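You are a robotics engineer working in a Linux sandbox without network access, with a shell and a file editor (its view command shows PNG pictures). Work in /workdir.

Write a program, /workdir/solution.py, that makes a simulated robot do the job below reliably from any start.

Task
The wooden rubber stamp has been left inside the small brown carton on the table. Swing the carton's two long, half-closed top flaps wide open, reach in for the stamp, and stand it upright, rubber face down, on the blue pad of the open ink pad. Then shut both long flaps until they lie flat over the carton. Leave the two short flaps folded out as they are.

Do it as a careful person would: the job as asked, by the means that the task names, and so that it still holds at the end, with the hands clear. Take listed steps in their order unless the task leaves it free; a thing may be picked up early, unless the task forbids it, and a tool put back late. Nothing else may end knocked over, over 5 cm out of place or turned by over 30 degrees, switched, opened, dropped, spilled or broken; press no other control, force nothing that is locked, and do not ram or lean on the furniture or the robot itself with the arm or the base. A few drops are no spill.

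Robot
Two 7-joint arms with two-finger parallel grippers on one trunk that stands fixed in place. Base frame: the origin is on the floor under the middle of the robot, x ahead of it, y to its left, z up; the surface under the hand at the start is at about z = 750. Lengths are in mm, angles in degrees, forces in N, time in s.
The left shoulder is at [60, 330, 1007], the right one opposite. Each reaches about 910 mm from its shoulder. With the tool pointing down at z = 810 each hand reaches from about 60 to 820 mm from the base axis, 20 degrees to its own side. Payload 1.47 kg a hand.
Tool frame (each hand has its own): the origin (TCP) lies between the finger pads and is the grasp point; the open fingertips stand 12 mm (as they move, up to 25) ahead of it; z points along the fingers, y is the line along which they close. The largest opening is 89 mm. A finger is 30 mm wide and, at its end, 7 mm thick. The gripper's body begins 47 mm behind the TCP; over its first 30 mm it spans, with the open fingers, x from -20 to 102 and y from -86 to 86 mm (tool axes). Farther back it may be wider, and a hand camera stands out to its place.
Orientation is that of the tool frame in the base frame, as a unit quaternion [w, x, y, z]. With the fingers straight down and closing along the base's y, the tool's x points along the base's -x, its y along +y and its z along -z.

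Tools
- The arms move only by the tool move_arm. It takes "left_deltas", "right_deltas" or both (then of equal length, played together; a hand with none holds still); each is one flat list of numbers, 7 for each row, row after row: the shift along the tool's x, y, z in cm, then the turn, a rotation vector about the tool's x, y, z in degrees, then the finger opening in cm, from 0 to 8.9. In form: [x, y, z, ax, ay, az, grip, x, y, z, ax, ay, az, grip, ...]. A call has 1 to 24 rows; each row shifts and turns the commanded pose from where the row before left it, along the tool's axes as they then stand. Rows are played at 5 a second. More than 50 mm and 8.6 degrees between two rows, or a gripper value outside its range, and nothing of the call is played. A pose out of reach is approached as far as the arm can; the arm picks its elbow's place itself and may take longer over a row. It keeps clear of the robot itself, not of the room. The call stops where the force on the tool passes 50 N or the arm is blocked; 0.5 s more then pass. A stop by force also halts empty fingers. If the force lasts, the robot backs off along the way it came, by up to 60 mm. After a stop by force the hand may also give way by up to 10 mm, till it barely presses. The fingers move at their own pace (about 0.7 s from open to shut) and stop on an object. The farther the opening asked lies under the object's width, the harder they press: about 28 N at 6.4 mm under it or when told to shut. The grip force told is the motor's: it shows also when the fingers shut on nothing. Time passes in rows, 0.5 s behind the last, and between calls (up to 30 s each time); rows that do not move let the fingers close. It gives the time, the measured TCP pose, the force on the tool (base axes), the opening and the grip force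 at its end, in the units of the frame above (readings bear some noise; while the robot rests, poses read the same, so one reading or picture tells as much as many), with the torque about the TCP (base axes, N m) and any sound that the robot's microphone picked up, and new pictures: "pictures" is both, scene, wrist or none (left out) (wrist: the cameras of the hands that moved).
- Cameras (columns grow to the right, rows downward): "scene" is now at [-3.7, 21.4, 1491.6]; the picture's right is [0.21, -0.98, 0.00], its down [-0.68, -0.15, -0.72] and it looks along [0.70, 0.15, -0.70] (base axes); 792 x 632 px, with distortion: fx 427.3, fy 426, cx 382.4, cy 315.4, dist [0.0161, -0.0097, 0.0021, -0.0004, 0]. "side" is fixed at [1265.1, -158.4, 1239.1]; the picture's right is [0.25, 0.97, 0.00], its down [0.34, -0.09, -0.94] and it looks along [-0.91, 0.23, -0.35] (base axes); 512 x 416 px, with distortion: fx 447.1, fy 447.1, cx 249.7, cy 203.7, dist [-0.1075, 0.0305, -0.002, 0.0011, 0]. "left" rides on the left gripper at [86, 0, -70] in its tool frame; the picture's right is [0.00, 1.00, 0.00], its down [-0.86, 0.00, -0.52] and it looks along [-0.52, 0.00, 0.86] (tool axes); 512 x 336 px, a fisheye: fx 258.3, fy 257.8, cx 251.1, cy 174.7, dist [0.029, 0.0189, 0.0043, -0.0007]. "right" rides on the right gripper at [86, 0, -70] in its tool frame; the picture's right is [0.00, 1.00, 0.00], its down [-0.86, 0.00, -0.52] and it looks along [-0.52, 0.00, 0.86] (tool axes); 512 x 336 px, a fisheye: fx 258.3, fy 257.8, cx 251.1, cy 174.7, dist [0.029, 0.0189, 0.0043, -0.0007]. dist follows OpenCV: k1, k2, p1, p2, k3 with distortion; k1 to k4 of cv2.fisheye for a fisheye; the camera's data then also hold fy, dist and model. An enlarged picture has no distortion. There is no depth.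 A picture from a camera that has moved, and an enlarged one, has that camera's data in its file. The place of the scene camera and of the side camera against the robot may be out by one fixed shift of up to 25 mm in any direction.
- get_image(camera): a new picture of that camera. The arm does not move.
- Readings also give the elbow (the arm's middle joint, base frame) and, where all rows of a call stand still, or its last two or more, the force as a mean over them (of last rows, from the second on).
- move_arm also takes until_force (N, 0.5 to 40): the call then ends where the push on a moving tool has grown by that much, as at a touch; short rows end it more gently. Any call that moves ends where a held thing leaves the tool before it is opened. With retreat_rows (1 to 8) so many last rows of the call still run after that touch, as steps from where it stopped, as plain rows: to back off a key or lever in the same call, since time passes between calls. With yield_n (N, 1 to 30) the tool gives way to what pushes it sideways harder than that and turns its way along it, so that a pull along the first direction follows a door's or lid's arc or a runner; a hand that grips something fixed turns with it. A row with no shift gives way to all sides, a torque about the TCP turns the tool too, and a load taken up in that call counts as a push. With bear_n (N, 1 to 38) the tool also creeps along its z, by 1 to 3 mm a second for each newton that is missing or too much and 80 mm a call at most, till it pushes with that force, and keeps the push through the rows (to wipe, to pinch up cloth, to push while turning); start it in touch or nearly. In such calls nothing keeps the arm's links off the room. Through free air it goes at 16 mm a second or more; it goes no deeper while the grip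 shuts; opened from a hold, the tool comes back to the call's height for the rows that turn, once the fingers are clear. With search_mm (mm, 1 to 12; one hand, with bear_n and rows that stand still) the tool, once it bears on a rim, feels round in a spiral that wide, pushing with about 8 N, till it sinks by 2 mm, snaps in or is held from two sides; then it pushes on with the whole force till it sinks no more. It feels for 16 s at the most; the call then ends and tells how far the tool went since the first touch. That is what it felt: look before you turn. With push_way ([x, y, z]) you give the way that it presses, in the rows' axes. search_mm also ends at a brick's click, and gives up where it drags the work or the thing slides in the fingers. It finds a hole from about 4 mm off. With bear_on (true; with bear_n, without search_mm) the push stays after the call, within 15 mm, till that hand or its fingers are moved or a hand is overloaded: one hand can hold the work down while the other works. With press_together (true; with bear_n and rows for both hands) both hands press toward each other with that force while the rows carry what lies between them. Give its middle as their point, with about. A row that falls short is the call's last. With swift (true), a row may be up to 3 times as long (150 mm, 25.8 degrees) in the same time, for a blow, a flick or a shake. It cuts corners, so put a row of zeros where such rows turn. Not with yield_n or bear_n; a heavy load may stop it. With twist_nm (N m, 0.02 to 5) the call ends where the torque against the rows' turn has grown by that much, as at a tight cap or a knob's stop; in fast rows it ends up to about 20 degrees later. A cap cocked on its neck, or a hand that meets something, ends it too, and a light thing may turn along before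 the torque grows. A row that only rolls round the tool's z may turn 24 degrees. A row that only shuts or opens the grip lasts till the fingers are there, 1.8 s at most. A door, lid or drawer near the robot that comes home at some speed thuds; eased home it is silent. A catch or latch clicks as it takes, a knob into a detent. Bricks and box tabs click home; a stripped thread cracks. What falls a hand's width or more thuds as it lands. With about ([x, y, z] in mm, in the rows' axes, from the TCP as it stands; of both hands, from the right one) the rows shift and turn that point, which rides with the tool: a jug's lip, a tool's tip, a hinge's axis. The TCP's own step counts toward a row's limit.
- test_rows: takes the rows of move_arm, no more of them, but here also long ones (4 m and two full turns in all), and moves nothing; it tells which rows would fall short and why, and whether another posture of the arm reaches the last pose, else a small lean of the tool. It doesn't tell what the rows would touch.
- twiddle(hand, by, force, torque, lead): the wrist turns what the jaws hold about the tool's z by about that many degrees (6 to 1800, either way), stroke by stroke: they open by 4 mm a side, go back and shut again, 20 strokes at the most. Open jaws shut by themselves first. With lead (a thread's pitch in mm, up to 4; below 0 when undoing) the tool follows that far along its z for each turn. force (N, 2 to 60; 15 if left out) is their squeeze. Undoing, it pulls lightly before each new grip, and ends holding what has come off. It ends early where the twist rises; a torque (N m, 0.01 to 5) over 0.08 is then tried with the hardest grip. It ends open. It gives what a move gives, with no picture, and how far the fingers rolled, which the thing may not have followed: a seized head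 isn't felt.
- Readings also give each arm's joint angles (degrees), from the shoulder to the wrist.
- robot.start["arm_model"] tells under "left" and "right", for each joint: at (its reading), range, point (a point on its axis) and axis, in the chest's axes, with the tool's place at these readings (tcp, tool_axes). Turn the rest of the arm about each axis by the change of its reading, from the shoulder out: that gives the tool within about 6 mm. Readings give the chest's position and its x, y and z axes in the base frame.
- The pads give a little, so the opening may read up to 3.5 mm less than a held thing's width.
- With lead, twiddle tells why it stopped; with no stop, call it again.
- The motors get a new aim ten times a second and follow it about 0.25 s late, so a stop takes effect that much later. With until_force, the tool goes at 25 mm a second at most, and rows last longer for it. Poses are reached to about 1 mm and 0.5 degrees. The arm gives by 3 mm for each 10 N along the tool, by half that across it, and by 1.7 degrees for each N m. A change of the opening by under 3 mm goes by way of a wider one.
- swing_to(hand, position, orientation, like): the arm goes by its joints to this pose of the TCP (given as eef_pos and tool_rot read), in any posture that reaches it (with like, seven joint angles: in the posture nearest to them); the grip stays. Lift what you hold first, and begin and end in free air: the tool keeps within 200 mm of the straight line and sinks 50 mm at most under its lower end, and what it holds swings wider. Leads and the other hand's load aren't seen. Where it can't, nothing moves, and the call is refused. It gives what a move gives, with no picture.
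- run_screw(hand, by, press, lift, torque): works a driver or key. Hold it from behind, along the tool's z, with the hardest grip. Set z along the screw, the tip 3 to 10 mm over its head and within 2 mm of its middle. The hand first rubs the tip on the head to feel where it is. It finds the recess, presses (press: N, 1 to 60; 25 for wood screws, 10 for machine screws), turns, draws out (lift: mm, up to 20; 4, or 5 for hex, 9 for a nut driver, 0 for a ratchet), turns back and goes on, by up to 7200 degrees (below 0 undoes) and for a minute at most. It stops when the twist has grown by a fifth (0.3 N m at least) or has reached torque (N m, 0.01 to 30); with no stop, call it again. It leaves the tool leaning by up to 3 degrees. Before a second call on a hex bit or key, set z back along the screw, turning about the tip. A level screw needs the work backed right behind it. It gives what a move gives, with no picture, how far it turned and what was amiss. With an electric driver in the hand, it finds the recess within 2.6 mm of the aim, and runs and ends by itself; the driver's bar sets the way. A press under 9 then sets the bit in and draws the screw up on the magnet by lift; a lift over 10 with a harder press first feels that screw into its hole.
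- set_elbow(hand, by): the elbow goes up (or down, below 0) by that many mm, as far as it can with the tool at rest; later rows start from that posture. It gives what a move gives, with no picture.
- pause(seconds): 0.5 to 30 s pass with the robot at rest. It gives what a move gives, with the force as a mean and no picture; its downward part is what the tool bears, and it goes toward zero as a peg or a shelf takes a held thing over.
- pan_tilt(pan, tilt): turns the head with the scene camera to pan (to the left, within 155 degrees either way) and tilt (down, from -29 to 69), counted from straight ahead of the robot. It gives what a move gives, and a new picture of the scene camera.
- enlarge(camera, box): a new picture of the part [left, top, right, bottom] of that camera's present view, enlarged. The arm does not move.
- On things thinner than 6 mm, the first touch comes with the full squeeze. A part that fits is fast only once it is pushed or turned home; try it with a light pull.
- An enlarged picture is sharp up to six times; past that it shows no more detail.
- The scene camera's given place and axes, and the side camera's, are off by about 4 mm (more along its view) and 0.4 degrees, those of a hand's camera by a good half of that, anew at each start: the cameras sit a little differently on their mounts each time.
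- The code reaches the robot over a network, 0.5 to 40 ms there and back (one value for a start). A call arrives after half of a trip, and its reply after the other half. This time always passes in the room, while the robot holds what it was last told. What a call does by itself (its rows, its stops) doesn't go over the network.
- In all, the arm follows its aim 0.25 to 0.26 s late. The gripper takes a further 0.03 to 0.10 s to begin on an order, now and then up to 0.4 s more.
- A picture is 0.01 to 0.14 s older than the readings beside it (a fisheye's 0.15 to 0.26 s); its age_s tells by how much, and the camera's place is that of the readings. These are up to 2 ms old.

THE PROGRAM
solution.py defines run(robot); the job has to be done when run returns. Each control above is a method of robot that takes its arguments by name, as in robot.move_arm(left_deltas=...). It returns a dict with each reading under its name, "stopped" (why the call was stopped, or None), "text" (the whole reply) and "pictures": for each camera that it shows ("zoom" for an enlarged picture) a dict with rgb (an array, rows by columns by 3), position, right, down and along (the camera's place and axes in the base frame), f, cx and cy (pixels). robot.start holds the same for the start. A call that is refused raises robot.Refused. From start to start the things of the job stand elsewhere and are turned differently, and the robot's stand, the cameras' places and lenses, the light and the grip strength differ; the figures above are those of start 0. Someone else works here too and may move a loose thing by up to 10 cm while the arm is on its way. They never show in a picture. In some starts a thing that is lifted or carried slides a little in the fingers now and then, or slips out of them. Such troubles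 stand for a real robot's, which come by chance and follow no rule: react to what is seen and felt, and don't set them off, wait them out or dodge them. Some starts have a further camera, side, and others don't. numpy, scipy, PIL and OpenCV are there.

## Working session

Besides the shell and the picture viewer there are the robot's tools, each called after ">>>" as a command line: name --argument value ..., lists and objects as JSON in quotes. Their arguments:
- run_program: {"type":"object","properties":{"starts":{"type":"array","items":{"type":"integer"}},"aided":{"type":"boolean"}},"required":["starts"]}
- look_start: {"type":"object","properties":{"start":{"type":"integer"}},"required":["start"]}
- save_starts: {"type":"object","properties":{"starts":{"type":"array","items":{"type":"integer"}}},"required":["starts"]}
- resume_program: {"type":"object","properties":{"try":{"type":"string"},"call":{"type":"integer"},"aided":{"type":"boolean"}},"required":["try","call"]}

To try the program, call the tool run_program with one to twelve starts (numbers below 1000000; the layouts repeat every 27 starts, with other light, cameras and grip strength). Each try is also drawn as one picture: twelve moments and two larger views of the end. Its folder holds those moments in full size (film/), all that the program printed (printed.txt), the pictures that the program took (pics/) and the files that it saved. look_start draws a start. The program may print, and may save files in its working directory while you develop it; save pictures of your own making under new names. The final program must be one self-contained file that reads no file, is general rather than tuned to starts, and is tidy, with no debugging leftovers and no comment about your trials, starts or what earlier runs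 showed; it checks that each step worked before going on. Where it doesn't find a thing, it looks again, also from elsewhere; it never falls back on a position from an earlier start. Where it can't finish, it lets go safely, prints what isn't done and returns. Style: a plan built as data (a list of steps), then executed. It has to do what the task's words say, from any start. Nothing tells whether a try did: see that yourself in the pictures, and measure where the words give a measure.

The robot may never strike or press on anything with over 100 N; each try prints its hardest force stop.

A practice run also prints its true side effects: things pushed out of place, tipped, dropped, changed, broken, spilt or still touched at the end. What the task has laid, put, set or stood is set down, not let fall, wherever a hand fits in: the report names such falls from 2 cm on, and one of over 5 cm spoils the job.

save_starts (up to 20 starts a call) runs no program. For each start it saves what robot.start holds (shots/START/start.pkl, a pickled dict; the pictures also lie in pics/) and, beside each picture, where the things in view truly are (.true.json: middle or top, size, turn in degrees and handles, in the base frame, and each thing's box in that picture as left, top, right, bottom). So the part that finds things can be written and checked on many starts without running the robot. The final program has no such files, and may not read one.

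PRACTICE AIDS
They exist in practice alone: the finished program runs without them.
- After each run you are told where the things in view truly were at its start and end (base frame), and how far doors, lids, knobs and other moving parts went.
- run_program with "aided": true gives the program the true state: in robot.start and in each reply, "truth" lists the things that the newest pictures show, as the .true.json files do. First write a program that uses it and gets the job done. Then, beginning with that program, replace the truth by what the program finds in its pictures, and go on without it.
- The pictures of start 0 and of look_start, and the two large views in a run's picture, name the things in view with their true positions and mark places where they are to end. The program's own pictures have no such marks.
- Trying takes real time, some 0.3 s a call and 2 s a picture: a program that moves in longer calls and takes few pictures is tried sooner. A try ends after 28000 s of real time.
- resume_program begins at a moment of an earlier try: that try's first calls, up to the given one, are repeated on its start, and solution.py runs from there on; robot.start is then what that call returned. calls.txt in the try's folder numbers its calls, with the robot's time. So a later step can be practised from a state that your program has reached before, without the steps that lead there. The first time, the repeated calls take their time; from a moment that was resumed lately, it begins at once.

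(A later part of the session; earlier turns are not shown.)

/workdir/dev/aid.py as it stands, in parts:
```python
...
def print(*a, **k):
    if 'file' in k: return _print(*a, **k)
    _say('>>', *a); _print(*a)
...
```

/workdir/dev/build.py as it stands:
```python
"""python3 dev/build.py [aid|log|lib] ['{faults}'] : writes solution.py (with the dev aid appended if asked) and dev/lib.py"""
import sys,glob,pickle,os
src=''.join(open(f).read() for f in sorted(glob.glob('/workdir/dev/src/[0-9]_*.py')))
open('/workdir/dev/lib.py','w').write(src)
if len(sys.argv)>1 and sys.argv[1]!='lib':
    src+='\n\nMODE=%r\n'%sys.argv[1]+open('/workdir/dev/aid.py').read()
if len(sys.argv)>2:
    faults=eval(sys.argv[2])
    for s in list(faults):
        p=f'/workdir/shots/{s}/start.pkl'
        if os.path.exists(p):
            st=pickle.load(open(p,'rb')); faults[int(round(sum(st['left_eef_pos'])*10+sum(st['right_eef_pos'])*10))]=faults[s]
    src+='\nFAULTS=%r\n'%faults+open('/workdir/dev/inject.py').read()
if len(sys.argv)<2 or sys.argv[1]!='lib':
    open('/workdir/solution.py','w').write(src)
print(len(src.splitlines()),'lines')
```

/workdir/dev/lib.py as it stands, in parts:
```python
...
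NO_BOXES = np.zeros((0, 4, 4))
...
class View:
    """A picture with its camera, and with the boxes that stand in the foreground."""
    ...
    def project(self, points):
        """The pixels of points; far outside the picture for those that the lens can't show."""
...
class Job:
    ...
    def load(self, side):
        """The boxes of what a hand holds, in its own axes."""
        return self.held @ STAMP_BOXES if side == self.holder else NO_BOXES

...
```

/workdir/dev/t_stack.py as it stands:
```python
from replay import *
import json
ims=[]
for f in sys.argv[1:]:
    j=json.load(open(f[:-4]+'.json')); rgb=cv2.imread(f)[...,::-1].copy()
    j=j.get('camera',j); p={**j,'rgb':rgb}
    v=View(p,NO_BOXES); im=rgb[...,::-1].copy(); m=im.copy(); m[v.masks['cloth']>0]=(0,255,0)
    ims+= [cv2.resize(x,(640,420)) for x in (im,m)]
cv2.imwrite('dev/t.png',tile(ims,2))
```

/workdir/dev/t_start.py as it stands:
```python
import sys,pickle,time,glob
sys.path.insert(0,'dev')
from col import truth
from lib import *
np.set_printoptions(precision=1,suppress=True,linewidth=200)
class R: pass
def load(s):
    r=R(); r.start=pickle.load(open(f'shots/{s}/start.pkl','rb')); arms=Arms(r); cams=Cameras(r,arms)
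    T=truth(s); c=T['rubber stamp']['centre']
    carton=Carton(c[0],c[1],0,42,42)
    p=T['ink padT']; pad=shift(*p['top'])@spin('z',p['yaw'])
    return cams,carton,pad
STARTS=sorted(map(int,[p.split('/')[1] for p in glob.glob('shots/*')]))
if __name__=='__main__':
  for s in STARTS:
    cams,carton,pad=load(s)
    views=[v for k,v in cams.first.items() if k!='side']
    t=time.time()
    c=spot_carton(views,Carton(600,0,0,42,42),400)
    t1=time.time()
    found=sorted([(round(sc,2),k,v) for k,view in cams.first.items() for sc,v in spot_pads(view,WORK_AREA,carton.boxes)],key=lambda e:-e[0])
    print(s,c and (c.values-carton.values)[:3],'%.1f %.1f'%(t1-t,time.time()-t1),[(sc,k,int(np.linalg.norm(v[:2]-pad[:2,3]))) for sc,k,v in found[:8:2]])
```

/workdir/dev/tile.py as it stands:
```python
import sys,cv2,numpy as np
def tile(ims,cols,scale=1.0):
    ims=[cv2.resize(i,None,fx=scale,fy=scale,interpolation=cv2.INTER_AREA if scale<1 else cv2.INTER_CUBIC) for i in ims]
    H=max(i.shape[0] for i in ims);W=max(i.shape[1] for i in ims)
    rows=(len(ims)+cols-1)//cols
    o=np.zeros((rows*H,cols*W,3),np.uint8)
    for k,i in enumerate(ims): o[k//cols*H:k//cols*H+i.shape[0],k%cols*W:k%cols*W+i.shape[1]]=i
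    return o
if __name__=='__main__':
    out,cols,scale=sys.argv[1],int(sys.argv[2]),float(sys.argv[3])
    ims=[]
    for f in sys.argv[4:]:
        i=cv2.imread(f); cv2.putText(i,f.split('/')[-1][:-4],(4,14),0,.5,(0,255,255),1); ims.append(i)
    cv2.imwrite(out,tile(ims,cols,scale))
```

```bash
cd /workdir; export OMP_NUM_THREADS=1 OPENBLAS_NUM_THREADS=1; python3 dev/build.py lib; ls runs/027_start1087/pics | head -40; python3 dev/t_stack.py runs/027_start1087/pics/004_left.png runs/027_start1087/pics/016_left.png; cat dev/mock.py
```

```text
1779 lines
000_left.json
000_left.png
000_right.json
000_right.png
000_scene.json
000_scene.png
000_side.json
000_side.png
004_left.json
004_left.png
005_right.json
005_right.png
010_left.json
010_left.png
011_right.json
011_right.png
015_zoom.json
015_zoom.png
016_left.json
016_left.png
019_left.json
019_left.png
020_right.json
020_right.png
027_left.json
027_left.png
028_right.json
028_right.png
041_left.json
041_left.png
042_right.json
042_right.png
049_left.json
049_left.png
050_right.json
050_right.png
063_left.json
063_left.png
064_right.json
064_right.png
"""kinematic mock: python3 dev/mock.py mode first last   (mode: plain, slip, move)"""
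import sys,pickle,glob,time,re,io,contextlib
sys.path.insert(0,'/workdir/dev')
import lib
from lib import *
from col import truth
np.set_printoptions(precision=1,suppress=True,linewidth=200)
MAPS={}
for f in sorted(glob.glob('/workdir/runs/02[4-9]*/ev.pkl')+glob.glob('/workdir/runs/03*/ev.pkl')):
    MAPS.setdefault(int(re.findall(r'start(\d+)',f)[0])%27,[]).append(f)
_M={}
def maps(f):
    if f not in _M: d=pickle.load(open(f,'rb')); _M[f]=(d['tops'],d['bare'])
    return _M[f]
def desc(t):
    a=t[:3,2]; return '%s h%d t%d'%(t[:3,3].round().astype(int),heading_of(t[:3,0]+a),np.degrees(np.arccos(-a[2].clip(-1,1))))
def gap(a,b):
    if not len(a) or not len(b): return 99.
    ca,cb=carry(a,CORNERS),carry(b,CORNERS)
    i,j=np.nonzero(((ca.min(1)[:,None]<cb.max(1)[None]+1)&(ca.max(1)[:,None]>cb.min(1)[None]-1)).all(-1))
    return separation(a[i],b[j]).min() if len(i) else 99.
class Refused(Exception): pass
class Mock:
    Refused=Refused
    def __init__(s,seed,mode):
        s.rng=r=np.random.default_rng(seed); s.layout=seed%27; s.mode=mode
        s.start=pickle.load(open(f'/workdir/shots/{s.layout}/start.pkl','rb')); T=truth(s.layout)
        c=T['rubber stamp']['centre']; s.carton=Carton(c[0],c[1],0,42,42); p=T['ink padT']; s.pad=shift(*p['top'])@spin('z',p['yaw'])
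        s.stamp=s.carton.frame@shift(0,0,4)@spin('z',-90); s.holder=None
        dx,dy=c[0]-650,c[1]+90
        s.stacks=np.array([box((400+dx,505+dx),(355+dy,535+dy),(750,912)),box((670+dx,780+dx),(495+dy,655+dy),(750,951))])
        s.map=maps(MAPS[s.layout][r.integers(len(MAPS[s.layout]))])
        a=Arms(s); s.tool={k:a.pose(k) for k in HANDS}; s.width={k:89. for k in HANDS}; s.mounts=Cameras(s,a).mounts
        s.bias=r.normal(0,1.8,2); s.n=0; s.log=[]; s.notes=[]; s.stopped=None
        s.slips=r.integers(1,3) if mode=='slip' else 0; s.move_at=r.integers(15,75) if mode=='move' else 1e9
    def note(s,t): s.notes.append('%d:%s'%(s.n,t)); s.log.append('   !! '+t)
    def noisy(s,pose,k=1.): return moved(pose,(*(s.bias+s.rng.normal(0,1.2*k,2)),0))@np.eye(4)
    def reply(s,**k):
        s.n+=1; d={'stopped':None,'text':''}
        for side,h in HANDS.items():
            x,y,z,w=Rotation.from_matrix(s.tool[side][:3,:3]).as_quat()
            d.update({h+'_tool_rot':[w,x,y,z],h+'_eef_pos':place_of(s.tool[side]),h+'_gripper_width':s.width[side],h+'_joint angles':[*EASY_JOINTS,0],h+'_elbow':[0,0,1300]})
        if s.n>=s.move_at: s.shove()
        return {**d,**k}
    def hands(s): return np.concatenate([s.tool[k]@hand_boxes(s.width[k]) for k in HANDS])
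    def shove(s):
        what=s.rng.choice(['pad','pad','stamp','carton'])
        for _ in range(50):
            d=np.append(unit(s.rng.normal(size=2))*s.rng.uniform(30,100),0); turn=spin('z',s.rng.uniform(-25,25))
            if what=='pad':
                p=moved(s.pad,d)@turn; b=(p@box((-56,56),(-37,110),(-13,2)))[None]
                if gap(b,np.concatenate([s.carton.boxes,s.stacks]))>5 and s.stamp[2,3]<760: s.pad=p; break
            elif what=='stamp' and not s.holder and s.stamp[2,3]<760:
                p=moved(s.stamp,d)@turn
                if within(s.carton.frame,place_of(p)[None],CARTON_HALF).all() and gap(p@STAMP_BOXES,np.concatenate([s.carton.boxes[1:],s.hands()]))>2: s.stamp=p; break
            elif what=='carton' and not s.holder and s.stamp[2,3]<760:
                c=replace(s.carton,x=s.carton.x+d[0],y=s.carton.y+d[1],yaw=s.rng.uniform(-20,20))
                if gap(c.boxes,np.concatenate([s.stacks,s.hands(),[s.pad@box((-56,56),(-37,110),(-13,2))]]))>15:
                    s.stamp=c.frame@np.linalg.inv(s.carton.frame)@s.stamp; s.carton=c; break
        else: return
        s.move_at=1e9; s.log.append('   ** shove %s %s'%(what,d)); s.notes.append('(%d shove %s)'%(s.n,what))
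    def drop(s):
        at=middle_of(s.stamp); s.width[s.holder]=0.; s.holder=None; r=s.rng
        inside=within(s.carton.frame,at[None],CARTON_HALF).all()
        for k in range(500):
            post=list(POSTURES.values())[r.choice(3,p=(.25,.65,.1))]
            xy=at[:2]+r.normal(0,18+k/4,2); p=shift(*xy,TABLE)
            if within(s.carton.frame,place_of(p)[None],CARTON_HALF).all(): p=moved(p,4*UP)
            st=p@spin('z',r.uniform(0,360))@post; st=moved(st,(place_of(p)-middle_of(st))*(1,1,0))
            if gap(st@STAMP_BOXES,np.concatenate([s.carton.boxes[1:],[s.pad@PAD_CASE],s.stacks,s.hands()]))>0.5: break
        s.stamp=st; s.log.append('   ** drop to %s %s'%(middle_of(st),st[:3,2])); s.notes.append('(%d drop %s)'%(s.n,'in' if p[2,3]>751 else 'out'))
    def contacts(s,side):
        """pushes flaps; returns name and depth of the worst rigid contact"""
        hand=s.tool[side]@hand_boxes(s.width[side]); mine=hand
        if s.holder==side: mine=np.concatenate([hand,s.stamp@STAMP_BOXES])
        worst=[]
        for flap in HANDS:
            slab=lambda a:(s.carton.flap_frame(flap,a)@LONG_FLAP)[None]
            a0=s.carton.angle(flap); g=gap(mine,slab(a0))
            if g<0:
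                for da in np.ravel([(k,-k) for k in np.arange(.5,14,.5)]):
                    if 0<=a0+da<=170 and gap(mine,slab(a0+da))>=0:
                        s.carton=s.carton.with_angle(flap,a0+da)
                        if s.width[side]>5 or gap(hand[:4],slab(a0))>=0: s.grazed+=abs(da)
                        break
                else: worst.append((g,'flap'))
        table=box((0,2000),(-2000,2000),(0,TABLE))[None]
        for name,b in (('body',s.carton.frame@CARTON_BODY),('pad',(s.pad@PAD_CASE)[None]),('stack',s.stacks),('table',table),('hand',s.tool[-side]@hand_boxes(s.width[-side]))):
            worst.append((gap(hand,b),'hand-'+name))
            if s.holder==side: worst.append((gap(s.stamp@STAMP_BOXES[:2],b)+.3,'load-'+name))
        if not s.holder: worst.append((gap(hand,s.stamp@STAMP_BOXES[:2]),'hand-block')); 
        if not s.holder:
            k=carry(np.linalg.inv(hand),knob_of(s.stamp)[None])[:,0]; half=np.linalg.norm(hand[:,:3,:3],axis=1)
            worst.append((np.linalg.norm(((np.abs(k)-1).clip(0)*half),axis=1).min()-KNOB_RADIUS+2,'hand-knob'))
        return min(worst)
    def set_grip(s,side,w):
        if s.holder==side:
            if w<30: return
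            s.holder=None; low=carry(s.stamp@STAMP_BOXES[:2],CORNERS)[...,2].min()
            on=within(s.pad,place_of(s.stamp)[None],PAD_HALF).all(); ground=PAD_TOP if on else TABLE+4*within(s.carton.frame,place_of(s.stamp)[None],CARTON_HALF).all()
            if low-ground>4: s.note('FALL %.0f'%(low-ground))
            post=min(POSTURES.values(),key=lambda p:abs(p[2,2]-s.stamp[2,2]))
            yaw=max(range(0,360),key=lambda a:np.trace((spin('z',a)@post)[:3,:3].T@s.stamp[:3,:3]))
            alt=max(range(0,360),key=lambda a:np.trace((spin('z',a)@post@spin('z',180))[:3,:3].T@s.stamp[:3,:3]))
            st=max((shift(0,0,ground)@spin('z',yaw)@post,shift(0,0,ground)@spin('z',alt)@post@spin('z',180)),key=lambda p:np.trace(p[:3,:3].T@s.stamp[:3,:3]))
            s.stamp=moved(st,(middle_of(s.stamp)-middle_of(st))*(1,1,0))
        elif w<30<s.width[side] and not s.holder:
            k=carry(np.linalg.inv(s.tool[side]),knob_of(s.stamp)[None])[0]
            if abs(k[0])<13 and abs(k[1])<s.width[side]/2 and -12<k[2]<22:
                s.stamp=moved(s.stamp,-k[1]*s.tool[side][:3,1]*(1,1,0)); s.holder=side; s.held=np.linalg.inv(s.tool[side])@s.stamp; s.width[side]=31.; return
        s.width[side]=w
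    def rows(s,kw):
        return {side:np.reshape(kw[h+'_deltas'],(-1,7)) for side,h in HANDS.items() if h+'_deltas' in kw}
    def step(s,t,row,k=1):
        o=shift(*row[:3]*10/k); o[:3,:3]=Rotation.from_rotvec(row[3:6]/k,degrees=True).as_matrix(); return t@o
    def reach(s,side,t):
        along=t[:3,2]; arm=place_of(t)-WRIST_BEHIND*along-SHOULDER*(1,side,1); ahead=arm@along
        return 200<np.hypot(ahead,np.linalg.norm(arm-ahead*along)-WRIST_ASIDE)<640
    def test_rows(s,**kw):
        for side,rows in s.rows(kw).items():
            t=s.tool[side]
            for row in rows:
                t=s.step(t,row)
                if not s.reach(side,t): s.log.append('   short '+desc(t)); return s.reply(text='short')
        return s.reply()
    def move_arm(s,pictures=None,until_force=None,bear_n=None,push_way=None,**kw):
        rows=s.rows(kw); stop=None; s.grazed=0; hit=set()
        for side,rr in rows.items():
            assert len(rr)<=24 and np.linalg.norm(rr[:,:3],axis=1).max()<=5.001 and np.linalg.norm(rr[:,3:6],axis=1).max()<=8.6
        for i in range(len(next(iter(rows.values())))):
            for side,rr in rows.items():
                row=rr[i]; s.set_grip(side,row[6]*10); t0=s.tool[side]; t1=s.step(t0,row)
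                if not s.reach(side,t1): s.note('UNREACHED '+desc(t1)); return s.reply()
                if bear_n:
                    s.stamp=moved(s.stamp,(place_of(t1)-place_of(t0))*(1,1,0)); s.tool[side]=t1; continue
                for t in subdivide([t0,t1],5 if min(t0[2,3],t1[2,3])<1000 else 50,8):
                    before=s.tool[side],s.stamp; s.tool[side]=t
                    if s.holder==side: s.stamp=t@s.held
                    g,name=s.contacts(side)
                    if g<0:
                        if until_force and g<getattr(s,'last_g',0)-.01: stop='force '+name; s.tool[side]=subdivide([before[0],t],.5,8)[0]; s.stamp=s.tool[side]@s.held if s.holder==side else s.stamp
                        if stop:
                            for u in subdivide([before[0],t],.5,8):
                                s.tool[side]=u
                                if s.holder==side: s.stamp=u@s.held
                                g=s.contacts(side)[0]
                                if g<0: break
                            s.last_g=g; break
                        if not until_force and g<-1.5 and name not in hit: hit.add(name); s.note('HIT %s %.0f %s'%(name,g,desc(t)))
                    s.last_g=min(g,0)
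                if stop: break
                if s.holder==side and s.slips and s.stamp[2,3]>790 and s.rng.random()<.06: s.slips-=1; s.drop()
            if stop: break
        if s.grazed>4: s.note('graze %.0f'%s.grazed)
        s.log.append(' %d %s %s'%(s.n,' | '.join('%s %s w%.0f'%(HANDS[k][0],desc(s.tool[k]),s.width[k]) for k in rows),stop or ''))
        return s.reply(stopped=stop)
    def swing_to(s,hand,position,orientation,like):
        side=1 if hand=='left' else -1; w,x,y,z=orientation; t=shift(*position); t[:3,:3]=Rotation.from_quat([x,y,z,w]).as_matrix(); s.tool[side]=t
        if s.holder==side: s.stamp=t@s.held
        s.log.append(' %d swing %s'%(s.n,desc(t))); return s.reply()
    def pic(s,name):
        p=dict(s.start['pictures'][name])
        if name in HANDS.values():
            side=1 if name=='left' else -1; c=s.tool[side]@s.mounts[side]; p.update(position=c[:3,3],right=c[:3,0],down=c[:3,1],along=c[:3,2])
        return p
    def get_image(s,camera): return s.reply(pictures={camera:s.pic(camera)})
    def enlarge(s,camera,box): return s.reply(pictures={'zoom':dict(s.pic(camera),box=box)})
    def pan_tilt(s,pan,tilt): return s.reply(pictures={'scene':s.pic('scene')})
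    # ---- vision
    def seen(s,view,points,more=NO_BOXES):
        px=view.project(points); b=view.picture.get('box',(0,0,*view.size))
        hands=[h for h in s.hands() if np.abs(carry(np.linalg.inv(h),view.eye[None])).max()>1.2]
        return (in_sight(view.eye,points,np.concatenate([s.carton.boxes,s.stacks,hands,more]))&(px>b[:2]).all(1)&(px<b[2:]).all(1)).mean()
    def pad_seen(s,view): return s.seen(view,carry(s.pad,lattice((-48,48),(-28,28),8).reshape(-1,3)+UP),s.stamp@STAMP_BOXES)
    def stamp_seen(s,view): return s.seen(view,carry(s.stamp,np.concatenate([grid((-25,0,25),(-10,10),[12]),grid((-8,8),(-8,8),(50,62))])))
    def install(s):
        def carton(base,flaps,k=1):
            c=s.carton; n=s.bias+s.rng.normal(0,1.5*k,2); c=replace(base,x=c.x+n[0],y=c.y+n[1],yaw=c.yaw+s.rng.normal(0,.4*k))
            for f in flaps: c=c.with_angle(f,float(np.clip(round(s.carton.angle(f)+s.rng.normal(0,1.7)),0,170)))
            return c
        lib.spot_carton=lambda views,c,reach:carton(c,(),3)
        lib.fit_carton=lambda views,c,flaps:carton(c,flaps)
        lib.spot_pad=lambda views,area:s.noisy(s.pad,2) if any(s.pad_seen(v)>.4 for v in views) and all(a<x<b for x,(a,b) in zip(s.pad[:2,3],area)) else None
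        lib.fit_pad=lambda view,pad:s.noisy(s.pad)@spin('z',s.rng.normal(0,.8)) if s.pad_seen(view)>.25 and not has_moved(pad,s.pad,14,15) else None
        def find(view,near,reach,grounds,screens):
            if np.abs(knob_of(s.stamp)-near)[:2].max()<reach and s.stamp_seen(view)>.55: return s.rng.uniform(.3,.45),s.noisy(s.stamp,.5)
            return .1,None
        lib.find_stamp=find
        lib.track_stamp=lambda view,stamp,screens:s.noisy(s.stamp,.4) if s.stamp_seen(view)>.5 and not has_moved(stamp,s.stamp,12,12) else None
        lib.fit_held_stamp=lambda views,stamp,tool,screens:s.noisy(s.stamp,.5) if s.stamp_seen(views[0])>.3 else None
        lib.spot_blobs=lambda view,colour,area,level,size:[np.append(middle_of(s.stamp)[:2]+s.rng.normal(0,8,2),level)] if s.stamp_seen(view)>.5 else []
        def carve(h,*a): h.tops,h.bare=s.map
        lib.HeightMap.carve=carve
        lib.print=lambda t:(s.log.append('>> '+t),t!='Done.' and s.notes.append('%d:%s'%(s.n,t.split(': ',1)[-1])))
    def verdict(s):
        ok=s.stamp[2,2]>.99 and within(s.pad,carry(s.stamp@STAMP_FACE,CORNERS),PAD_HALF).all() and max(s.carton.left,s.carton.right)<6 and not s.holder
        return 'ok' if ok else 'FAIL'
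if __name__=='__main__':
    mode=sys.argv[1]; seeds=range(int(sys.argv[2]),int(sys.argv[3])) if len(sys.argv)>3 else [int(sys.argv[2])]
    for seed in seeds:
        m=Mock(seed,mode); m.install(); t=time.time()
        try: lib.run(m)
        except Exception:
            import traceback; m.notes.append('CRASH '+traceback.format_exc()[-400:])
        notes=[]; 
        for n in m.notes:
            if not notes or n.split(':',1)[-1]!=notes[-1].split(':',1)[-1]: notes.append(n)
        print(mode,seed,'L%d'%m.layout,m.verdict(),m.n,'%.0fs'%(time.time()-t),'; '.join(notes)[:420],flush=True)
        if len(seeds)==1: print('\n'.join(m.log))
```

View /workdir/dev/t.png

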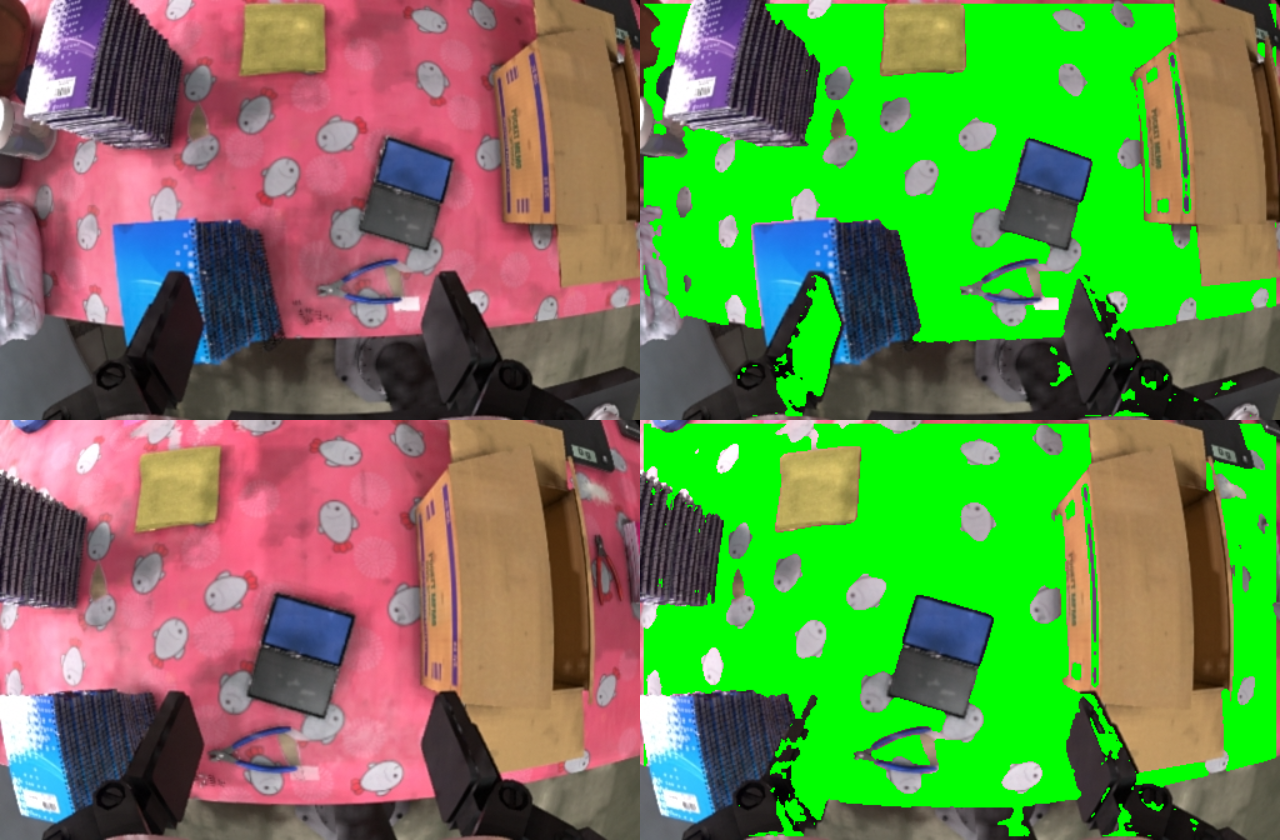

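```bash
cd /workdir; export OMP_NUM_THREADS=1 OPENBLAS_NUM_THREADS=1; cat dev/t_map.py; python3 - <<'E'
import json,glob,pickle,numpy as np
d=pickle.load(open('runs/027_start1087/ev.pkl','rb'))
t=d['tops']; np.set_printoptions(linewidth=250)
xs=np.arange(250,1001,10); ys=np.arange(-700,701,10)
print('    ',' '.join('%3d'%y for y in ys[ys>=300][::1][:41]))
for i,x in enumerate(xs):
    if 330<=x<=860: print('%4d'%x,' '.join(('%3d'%(v-750) if v>750 else ('  .' if b else '  o')) for v,b in zip(t[i][ys>=300],d['bare'][i][ys>=300])))
f=sorted(glob.glob('shots/7/pics/*.true.json')+glob.glob('shots/7/*.true.json')); print(f)
for g in f[:1]+f[2:3]:
    j=json.load(open(g)); 
    for k in (j if isinstance(j,list) else j.get('things',j)): print(k)
E
```

```text
from t_start import *
rng=np.random.default_rng(1)
def overlaps(stamp,boxes,m=0):
    a=np.repeat(stamp@STAMP_BOXES,len(boxes),0); b=np.tile(boxes,(3,1,1)); return separation(a,b).min()<m
s=int(sys.argv[1])
cams,carton,pad=load(s)
views=[v for k,v in cams.first.items() if k!='side']
hm=HeightMap(); hm.carve(views,carton,pad); carton=replace(carton,left=167,right=167)
room=Room(np.concatenate([carton.boxes,[pad@PAD_CASE]]),hm)
route=Route(pad,hm.free_spots(carton,pad),room)
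print(carton)
for name in sys.argv[2:]:
  post=POSTURES[name]; print(name)
  for y in (0,25,50):
    row=[]
    for x in (-90,-60,-30,0,30,60,90):
        cell=''
        for yaw in range(0,360,45):
            p=carton.frame@shift(x,y,4); st=p@spin('z',yaw)@post; st=moved(st,(place_of(p)-middle_of(st))*(1,1,0))
            if overlaps(st,carton.boxes[1:]): cell+=' '; continue
            c=rate_holds(st,holds_on(st),room)
            cell+= '.' if not np.isfinite(c).any() else ('#' if route.take(st) else 'o')
        row.append(cell)
    print('%3d'%y,'|'.join(row),flush=True)
     300 310 320 330 340 350 360 370 380 390 400 410 420 430 440 450 460 470 480 490 500 510 520 530 540 550 560 570 580 590 600 610 620 630 640 650 660 670 680 690 700
 330   o   o   o   o   o   o   o   o   o   o   o   o   o   o   .   .   o   o   o   o   o   o   o   o   o   o   o   o   o   o   o   o   o   o   o   o   o   o   o   o   o
 340   .   .   .   .   .   .   .   .   .   .   o   o   .   .   .   .   .   .   .   .   .   .   .   .   .   .   .   .   .   .   .   .   .   .   .   .   .   .   .   .   .
 350   .   .   .   .   .   .   .   .   .   .   . 110 110 110 110 110  90  70  60  50   .   .   .   .   .   .   .   .   .   .   .   .   .   .   .   .   .   o   o   .   .
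 360   .   .   .   .   .   .   . 220 220 220 220 220 220 220 220 220 210 200  80  70  60  50   .   .   .   .   .   .   .   .   .   .   .   .   .   .   o   o   o   o   .
 370   .   .   .   .   .   .   . 220 220 220 220 220 220 220 220 220 210 200 190 190 180 170 160 150   .   .   .   .   .   .   .   .   .   .   .   .   o   o   o   o   .
 380   .   .   .   .   .   .   . 220 220 220 220 220 220 220 220 220 210 200 200 190 180 170 160 150 140 120 110 100  80  70  50   .   .   .   .   .   .   o   o   o   .
 390   .   .   .   .   .   .   . 220 220 220 220 220 220 220 220 220 210 200 200 190 180 170 170 150 140 120 110 100  80  70  50   .   .   .   .   .   .   o   o   .   .
 400   .   .   .   .   .   .   . 220 220 220 220 220 220 220 220 220 210 200 200 190 180 170 170 150 140 120 110 100  80  70  60   o   o   .   .   .   .   o   o   .   .
 410   .   .   .   .   .   .   . 220 220 220 220 220 220 220 220 220 210 200 200 190 180 170 170 150 140 130 110 100  80  70  60   o   o   .   .   .   .   .   .   .   .
 420   .   .   .   .   .   .   . 220 220 220 220 220 220 220 220 220 210 200 200 190 180 170 170 150 140 130 110 100  80  70  60   o   o   .   .   .   .   .   .   .   .
 430   .   .   .   .   .   .   . 220 220 220 220 220 220 220 220 220 210 200 200 190 180 170 170 150 140 130 110 100  90  70  60   o   o   .   .   .   .   .   .   .   .
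 440   .   .   .   .   .   .   .   . 220 220 220 220 220 220 220 220 210 200 200 190 180 170 170 160 140 130 110 100  90  70  60  50   o   .   .   .   .   .   .   .   .
 450   .   .   .   .   .   .   .   . 220 220 220 220 220 220 220 220 210 200 200 190 180 170 170 160 140 130 120 100  90  70  60  50   o   .   .   .   .   .   .   .   .
 460   .   .   .   .   .   .   .   .   . 220 220 220 220 220 220 220 210 200 200 190 180 170 160 160 140 130 120 100  90  70  60  50   o   o   .   .   .   .   .   .   .
 470   .   .   .   .   .   .   .   .   . 220 220 220 220 220 220 220 210 200 200 190 180 170 160 160 140 130 120 100  90  70  60  50   o   .   .   .   .   .   .   .   .
 480   .   .   .   .   .   .   .   .   . 220 220 220 220 220 220 220 210 200 190 190 180 170 160 160 140 130 120 100  90  70  60  50   o   o   .   .   .   .   .   .   .
 490   .   .   .   .   .   .   .   .   . 220 220 220 220 220 220 220 210 200 190 190 180 170 160 160 140 130 120 100  90  70  60  50   o   o   .   .   .   .   o   o   o
 500   .   .   .   .   .   .   .   .   . 220 220 220 220 220 220 220 190 190 190 190 180 170 160 160 140 130 120 100  90  70  60  50   o   .   .   .   .   o   o   o   o
 510   .   .   .   .   .   .   .   .   .   . 210 210 210 210 210   .   .   .   .   . 140 140 140 140 140 130 120 100  90  70  60  50   .   .   .   .   o   o   o   o   o
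 520   .   .   .   .   .   .   .   .   .   .   .   .   .   .   .   .   .   .   .   .   .   .   .   .   .   .   .   .   .   .   .   .   .   .   .   .   .   o   o   o   o
 530   .   .   .   .   .   .   .   .   .   .   .   .   .   .   .   .   .   .   .   .   .   .   .   o   o   .   .   .   .   .   .   .   .   .   .   .   .   o   o   o   .
 540   .   .   .   .   .   .   .   .   .   .   .   .   .   .   .   .   .   .   .   .   .   .   .   o   o   .   .   .   .   .   .   .   .   .   .   .   .   .   .   .   .
 550   .   .   .   .   .   .   .   .   .   .   .   .   .   .   .   .   .   .   .   .   .   .   o   o   o   o   .   .   .   .   .   .   .   .   .   .   .   .   .   .   .
 560   .   .   .   .   .   .   .   .   .   .   .   .   .   .   .   .   .   .   .   .   .   .   o   o   o   o   .   .   .   .   .   .   .   .   .   .   .   .   .   .   .
 570   .   .   .   .   .   o   .   .   .   .   .   .   .   .   .   .   .   .   .   .   .   .   .   o   o   .   .   .   .   .   .   .   .   .   .   .   .   .   .   .   .
 580   .   .   .   .   o   o   o   .   .   .   .   .   .   .   .   .   .   .   .   .   .   .   .   .   .   .   .   .   .   .   .   .   .   .   .   .   .   .   .   .   .
 590   .   .   .   .   o   o   o   .   .   .   .   .   .   .   .   .   .   .   .   .   .   .   .   .   .   .   .   .   .   .   .   .   .   .   .   .   .   .   .   .   .
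 600   .   .   .   .   o   o   o   .   .   .   .   .   .   .   .   .   .   .   .   .   .   .   .   .   .   .   .   .   .   .   .   .   .   .   .   .   .   .   .   .   .
 610   .   .   .   .   o   .   .   .   .   .   .   .   .   .   .   .   .   .   .   .   .   .   .   .   .   .   .   .   .   .   .   .   .   .   .   .   .   .   .   .   .
 620   .   .   .   .   .   .   .   .   .   .   .   .   .   .   .   .   .   .   o   o   .   .   .   .   .   .   .   .   .   .   .   .   .   .   .   .   .   .   .   o   o
 630   .   .   .   .   .   .   .   .   .   .   .   .   .   .   .   .   .   o   o   o   .   .   .   .   .   .   .   .   .   .   .   .   .   .   .   .   .   .   o   o   o
 640   .   .   .   .   .   .   .   .   .   .   .   .   .   .   .   .   o   o   o   o   .   .   .   .   .   .   .   .   .   .   .   .   .   .   .   .   .   .   o   o   o
 650   .   .   .   .   .   .   .   .   .   .   .   .   .   .   .   .   .   o   o   .   .   .   .   .   .   .   .   .   .   .   .   .   .   .   .   .   .   .   o   o   o
 660   .   .   .   .   .   .   .   .   .   .   .   .   .   .   .   .   .   o   o   .   .   .   .   .   .   .   .   o   .   .   .   .   .   .   .   .   .   .   .   .   .
 670   .   .   .   .   .   .   .   .   .   .   o   .   .   .   .   .   .   .   o   .   .   .   .   .   .   .   .   .   o   o   .   .   .   .   .   .   .   .   .   .   .
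 680   .   .   .   .   .   .   .   .   .   o   o   .   .   .   .   .   .   .   o   .   .   .   .   .   .   .   .   .   .   .   o   o   .   o   .   .   .   .   .   .   .
 690   .   .   .   .   .   .   .   .   o   o   o   .   .   .   .   .   .   .   .   .   .   .   .   .   .   .   .   .   .   .   .   o   o   o   o   o 170 170 170 170 170
 700   .   .   .   .   .   .   .   .   o   o   o   .   .   .   .   .   .   .   .   .   .   .   .   .   .   .   .   .   .   o   .   . 180 180 180 180 180 180 180 170 170
 710   .   .   .   .   .   .   .   .   .   .   .   .   .   .   .   .   .   .   .   .   .   .   .   .   .   .   .   . 210 210 210 210 210 210 200 190 180 180 180 170 170
 720   .   .   .   .   .   .   .   .   .   .   .   .   .   .   .   .   .   .   .   .   .   .   .   .   .   .   .   . 210 210 210 210 210 210 200 190 180 180 180 170 170
 730   .   .   .   .   .   .   .   .   .   .   .   .   .   .   .   .   .   .   .   o   .   .   .   .   .   o   .   . 210 210 210 210 210 210 200 190 180 180 180 170 170
 740   .   .   .   .   .   .   .   .   .   .   .   .   .   .   .   .   .   .   o   o   o   .   .   .   .   o   .   . 210 210 210 210 210 210 200 190 180 180 180 170 170
 750   .   .   .   .   .   .   .   .   .   .   .   .   .   .   .   .   .   .   o   o   o   .   .   .   .   .   .   . 210 210 210 210 210 210 200 190 180 180 170 160 160
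 760  70  70  70  70  70  60  50  50   o   .   o   o   .   .   .   .   .   .   o   o   .   .   .   .   .   o   o   o   o   o   o   o 180 180 180 180 180 180 170 160 150
 770  80  80  80  70  70  60  50  50   o   o   o   o   .   .   .   .   .   .   .   .   .   .   .   .   .   .   o   o   o   o   o   o   o   o 170 170 170 170 170 160 150
 780  80  80  80  70  70  60  50  50   o   o   o   o   .   .   .   .   .   .   .   .   .   .   .   .   .   .   o   o   o   o   o   .   .   o 170 170 170 170 170 160 150
 790  80  80  80  70  70  60  50  50   o   o   o   o   .   .   .   .   .   .   .   .   .   .   .   .   .   .   .   o   o   o   o   .   .   . 170 170 170 170 170 160 150
 800  80  80  80  70  70  60  60  50   o   o   o   o   .   .   .   .   .   .   .   .   .   .   .   .   .   .   .   .   .   .   .   .   .   . 170 170 170 170 170 160 150
 810  80  80  80  70  70  60  60  50   o   o   o   o   .   .   .   .   .   .   .   .   .   .   .   .   .   .   .   .   .   .   .   .   .   . 170 170 170 170 170 160 150
 820  70  70  70  70  70  60  60  50  50   o   o   o   .   .   .   .   .   .   .   .   .   .   .   .   .   .   .   .   .   .   .   .   .   .   . 160 160 160 160 160 150
 830  70  70  70  70  70  60  60  50  50   o   o   o   .   .   .   .   .   .   .   .   .   .   .   .   .   .   .   .   .   .   .   .   .   .   o 160 160 160 160 160 150
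 840  60  60  60  60  60  60  60  50  50   o   o   o   .   .   .   .   .   .   .   .   .   .   .   .   .   .   .   .   .   .   .   .   .   .   .   o   o 140 140 140 140
 850   o  50  50  50  50  50  50  50  50   o   o   o   .   .   .   .   .   .   .   .   .   .   .   .   .   .   .   .   .   .   .   .   .   .   .   o   . 140 140 140 140
 860   o   o   o  50  50  50  50  50  50   o   o   o   .   .   .   .   .   .   .   .   .   .   .   .   .   .   .   .   .   .   .   .   .   .   .   .   . 140 140 140 140
['shots/7/pics/000_left.true.json', 'shots/7/pics/000_right.true.json', 'shots/7/pics/000_scene.true.json', 'shots/7/pics/000_side.true.json']
{'name': 'small carton front flap', 'centre': [650.0, -149.0, 911.0], 'handles': [[650.0, -125.0, 935.0]], 'moves': 'turns', 'axis': [1.0, 0.0, 0.0], 'pivot': [650.0, -180.0, 880.0], 'now': 42.0, 'shut_open': [0.0, 170.0], 'box': [73, 210, 107, 270]}
{'name': 'small carton back flap', 'centre': [650.0, -31.0, 911.0], 'handles': [[650.0, -55.0, 935.0]], 'moves': 'turns', 'axis': [-1.0, 0.0, 0.0], 'pivot': [650.0, 0.0, 880.0], 'now': 42.0, 'shut_open': [0.0, 170.0], 'box': [119, 212, 201, 330]}
{'name': 'rubber stamp', 'centre': [650.0, -90.0, 790.0], 'size': [62.0, 32.0, 72.0], 'yaw': -90.0, 'tilt': 0, 'foot_top_z': [754.0, 826.0], 'handles': [[650.0, -90.0, 810.0]], 'box': [143, 214, 171, 226]}
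{'name': 'ink pad', 'top': [602.0, 154.0, 764.0], 'size': [96.0, 58.0], 'yaw': 73.0}
{'name': 'small carton left flap', 'centre': [485.0, -90.0, 880.0], 'handles': [[447.0, -90.0, 884.0]], 'moves': 'turns', 'axis': [0.0, -1.0, 0.0], 'pivot': [525.0, -90.0, 875.0], 'now': 170.0, 'shut_open': [0.0, 170.0], 'box': [59, 169, 172, 212]}
{'name': 'wire nippers', 'centre': [420.0, 235.0, 754.0], 'size': [128.0, 25.0, 9.0], 'yaw': -94.0, 'tilt': 0, 'foot_top_z': [750.0, 759.0], 'box': [288, 107, 359, 128]}
{'name': 'blue nipper grip', 'centre': [453.0, 230.0, 754.0], 'moves': 'turns', 'axis': [0.0, 0.0, 1.0], 'pivot': [428.0, 278.0, 754.0], 'now': 22.0, 'shut_open': [22.0, 0.0], 'box': [290, 115, 360, 147]}
{'name': 'ink pad', 'centre': [567.0, 165.0, 758.0], 'size': [110.0, 144.0, 16.0], 'yaw': 73.0, 'tilt': 0, 'foot_top_z': [750.0, 766.0], 'box': [241, 150, 319, 226]}
{'name': 'notebook', 'centre': [451.0, 450.0, 890.0], 'size': [104.0, 150.0, 7.0], 'yaw': -86.0, 'tilt': 1, 'foot_top_z': [886.0, 894.0], 'box': [430, 121, 504, 217]}
{'name': 'notebook', 'centre': [453.0, 457.0, 903.0], 'size': [104.0, 150.0, 7.0], 'yaw': -87.0, 'tilt': 1, 'foot_top_z': [899.0, 907.0], 'box': [437, 127, 514, 222]}
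{'name': 'notebook', 'centre': [448.0, 455.0, 896.0], 'size': [104.0, 150.0, 7.0], 'yaw': -86.0, 'tilt': 1, 'foot_top_z': [892.0, 900.0], 'box': [435, 122, 512, 218]}
{'name': 'notebook', 'centre': [456.0, 461.0, 909.0], 'size': [104.0, 150.0, 6.0], 'yaw': -86.0, 'tilt': 1, 'foot_top_z': [905.0, 913.0], 'box': [440, 131, 517, 226]}
{'name': 'top blue notebook cover', 'centre': [456.0, 463.0, 912.0], 'handles': [[453.0, 513.0, 912.0]], 'moves': 'turns', 'axis': [1.0, 0.06, 0.0], 'pivot': [459.0, 413.0, 910.0], 'now': -0.0, 'shut_open': [0.0, 178.0], 'box': [442, 134, 518, 226]}
{'name': 'notebook', 'centre': [451.0, 448.0, 883.0], 'size': [104.0, 150.0, 7.0], 'yaw': -85.0, 'tilt': 1, 'foot_top_z': [879.0, 887.0], 'box': [427, 119, 502, 214]}
{'name': 'notebook', 'centre': [452.0, 445.0, 877.0], 'size': [104.0, 150.0, 7.0], 'yaw': -85.0, 'tilt': 1, 'foot_top_z': [872.0, 881.0], 'box': [423, 118, 496, 213]}
{'name': 'notebook', 'centre': [453.0, 444.0, 870.0], 'size': [104.0, 150.0, 7.0], 'yaw': -86.0, 'tilt': 1, 'foot_top_z': [866.0, 874.0], 'box': [421, 117, 493, 210]}
{'name': 'small carton front flap', 'centre': [650.0, -149.0, 911.0], 'handles': [[650.0, -125.0, 935.0]], 'moves': 'turns', 'axis': [1.0, 0.0, 0.0], 'pivot': [650.0, -180.0, 880.0], 'now': 42.0, 'shut_open': [0.0, 170.0], 'box': [484, 188, 508, 279]}
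{'name': 'small carton back flap', 'centre': [650.0, -31.0, 911.0], 'handles': [[650.0, -55.0, 935.0]], 'moves': 'turns', 'axis': [-1.0, 0.0, 0.0], 'pivot': [650.0, 0.0, 880.0], 'now': 42.0, 'shut_open': [0.0, 170.0], 'box': [427, 185, 465, 268]}
{'name': 'rubber stamp', 'centre': [650.0, -90.0, 790.0], 'size': [62.0, 32.0, 72.0], 'yaw': -90.0, 'tilt': 0, 'foot_top_z': [754.0, 826.0], 'handles': [[650.0, -90.0, 810.0]], 'box': [448, 251, 471, 274]}
{'name': 'ink pad', 'top': [602.0, 154.0, 764.0], 'size': [96.0, 58.0], 'yaw': 73.0}
{'name': 'small carton left flap', 'centre': [485.0, -90.0, 880.0], 'handles': [[447.0, -90.0, 884.0]], 'moves': 'turns', 'axis': [0.0, -1.0, 0.0], 'pivot': [525.0, -90.0, 875.0], 'now': 170.0, 'shut_open': [0.0, 170.0], 'box': [428, 270, 505, 304]}
{'name': 'wire nippers', 'centre': [420.0, 235.0, 754.0], 'size': [128.0, 25.0, 9.0], 'yaw': -94.0, 'tilt': 0, 'foot_top_z': [750.0, 759.0], 'box': [304, 311, 351, 327]}
{'name': 'blue nipper grip', 'centre': [453.0, 230.0, 754.0], 'moves': 'turns', 'axis': [0.0, 0.0, 1.0], 'pivot': [428.0, 278.0, 754.0], 'now': 22.0, 'shut_open': [22.0, 0.0], 'box': [303, 305, 353, 317]}
{'name': 'ink pad', 'centre': [567.0, 165.0, 758.0], 'size': [110.0, 144.0, 16.0], 'yaw': 73.0, 'tilt': 0, 'foot_top_z': [750.0, 766.0], 'box': [335, 255, 394, 306]}
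{'name': 'notebook', 'centre': [451.0, 450.0, 890.0], 'size': [104.0, 150.0, 7.0], 'yaw': -86.0, 'tilt': 1, 'foot_top_z': [886.0, 894.0], 'box': [199, 242, 264, 291]}
{'name': 'notebook', 'centre': [453.0, 457.0, 903.0], 'size': [104.0, 150.0, 7.0], 'yaw': -87.0, 'tilt': 1, 'foot_top_z': [899.0, 907.0], 'box': [192, 237, 260, 286]}
{'name': 'notebook', 'centre': [448.0, 455.0, 896.0], 'size': [104.0, 150.0, 7.0], 'yaw': -86.0, 'tilt': 1, 'foot_top_z': [892.0, 900.0], 'box': [194, 240, 260, 290]}
{'name': 'notebook', 'centre': [456.0, 461.0, 909.0], 'size': [104.0, 150.0, 6.0], 'yaw': -86.0, 'tilt': 1, 'foot_top_z': [905.0, 913.0], 'box': [190, 234, 258, 283]}
{'name': 'top blue notebook cover', 'centre': [456.0, 463.0, 912.0], 'handles': [[453.0, 513.0, 912.0]], 'moves': 'turns', 'axis': [1.0, 0.06, 0.0], 'pivot': [459.0, 413.0, 910.0], 'now': -0.0, 'shut_open': [0.0, 178.0], 'box': [190, 231, 257, 281]}
{'name': 'notebook', 'centre': [451.0, 448.0, 883.0], 'size': [104.0, 150.0, 7.0], 'yaw': -85.0, 'tilt': 1, 'foot_top_z': [879.0, 887.0], 'box': [200, 244, 265, 292]}
{'name': 'notebook', 'centre': [452.0, 445.0, 877.0], 'size': [104.0, 150.0, 7.0], 'yaw': -85.0, 'tilt': 1, 'foot_top_z': [872.0, 881.0], 'box': [204, 245, 267, 294]}
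{'name': 'notebook', 'centre': [453.0, 444.0, 870.0], 'size': [104.0, 150.0, 7.0], 'yaw': -86.0, 'tilt': 1, 'foot_top_z': [866.0, 874.0], 'box': [206, 247, 269, 296]}
```

```bash
cd /workdir; export OMP_NUM_THREADS=1 OPENBLAS_NUM_THREADS=1; cat dev/replay.py; python3 - <<'E'
import json,glob
for s in (7,):
  for g in sorted(glob.glob(f'shots/{s}/pics/*.true.json')):
    j=json.load(open(g)); 
    for k in (j if isinstance(j,list) else j.get('things',j)):
        if 'centre' in k and k['centre'][1]>500 and k['centre'][0]>600: print(g[-18:],k)
E
```

```text
import sys,pickle,glob,time
sys.path.insert(0,'/workdir/dev')
import lib
from lib import *
from tile import tile
np.set_printoptions(precision=1,suppress=True,linewidth=200)
def rich(a):
    if isinstance(a,dict) and 'view' in a:
        p=dict(a['view']); p['rgb']=cv2.imdecode(p['rgb'],1); return View(p,a['fg'])
    if isinstance(a,dict) and 'carton' in a: return Carton(*a['carton'])
    if isinstance(a,list): return [rich(x) for x in a]
    return a
def events(fn,pattern='*'):
    for f in sorted(glob.glob(f'/workdir/runs/{pattern}/ev.pkl')):
        for k,e in enumerate(pickle.load(open(f,'rb'))['ev']):
            if e['fn']==fn: yield f.split('/')[-2]+':%d'%k,e
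def event(tag):
    r,k=tag.split(':'); return pickle.load(open(f'/workdir/runs/{r}/ev.pkl','rb'))['ev'][int(k)]
def perr(r,t):
    return min((difference(t,r@spin('z',a)) for a in (0,180)),key=lambda e:np.linalg.norm(e[1]))
def draw(view,items,text='',gain=1.0,scale=1):
    im=(view.picture['rgb'][...,::-1]*gain).clip(0,255).astype(np.uint8).copy()
    im[view.unhidden==0]=(im[view.unhidden==0]*0.7+(60,0,0)).astype(np.uint8)
    im=cv2.resize(im,None,fx=scale,fy=scale,interpolation=cv2.INTER_CUBIC)
    for model,values,col,screens in items:
        p=view.project(model.strokes(values,view.eye))[::2][model.visible(view,values,screens)]
        for u in (p+.5)*scale-.5: cv2.circle(im,tuple(int(x) for x in u.round()),1,col,-1)
    cv2.putText(im,text,(4,14),0,.5,(0,255,255),1); return im
```

```bash
cd /workdir; export OMP_NUM_THREADS=1 OPENBLAS_NUM_THREADS=1; python3 - <<'E'
import json,glob,sys
sys.path.insert(0,'dev')
from replay import *
for s in range(27):
  seen=set()
  for g in sorted(glob.glob(f'shots/{s}/pics/*.true.json')):
    j=json.load(open(g)); 
    things=(j if isinstance(j,list) else j.get('things',j))
    c=[k for k in things if k['name']=='rubber stamp']
    for k in things:
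        if 'centre' in k and k['centre'][1]>480 and k['centre'][0]>560 and 'foot_top_z' in k and k['foot_top_z'][1]>900 and s not in seen: seen.add(s); print(s,k['name'],k['centre'],k['size'],k['yaw'],k['foot_top_z'],c and c[0]['centre'])
ims=[]
for f in ['000_left','004_left','010_left','016_left']:
    f='runs/027_start1087/pics/'+f+'.png'
    j=json.load(open(f[:-4]+'.json')); rgb=cv2.imread(f)[...,::-1].copy()
    j=j.get('camera',j); p={**j,'rgb':rgb}
    v=View(p,NO_BOXES); im=cv2.resize(rgb[...,::-1].copy(),None,fx=1.5,fy=1.5)
    print(f,v.eye)
    for x in (650,690,730,770,800):
        for y in (520,560,600):
            for z,col in ((750,(0,255,0)),(950,(0,255,255))):
                u=v.project(np.array([[x,y,z]],float))[0]*1.5
                cv2.circle(im,(int(u[0]),int(u[1])),2,col,-1)
    ims.append(im)
cv2.imwrite('dev/t.png',tile(ims,2))
E
```

```text
runs/027_start1087/pics/000_left.png [ 298.1   75.5 1234.1]
runs/027_start1087/pics/004_left.png [ 533.3  300.1 1212.9]
runs/027_start1087/pics/010_left.png [ 589.3   91.8 1199.5]
runs/027_start1087/pics/016_left.png [ 588.8  148.7 1174.8]
```

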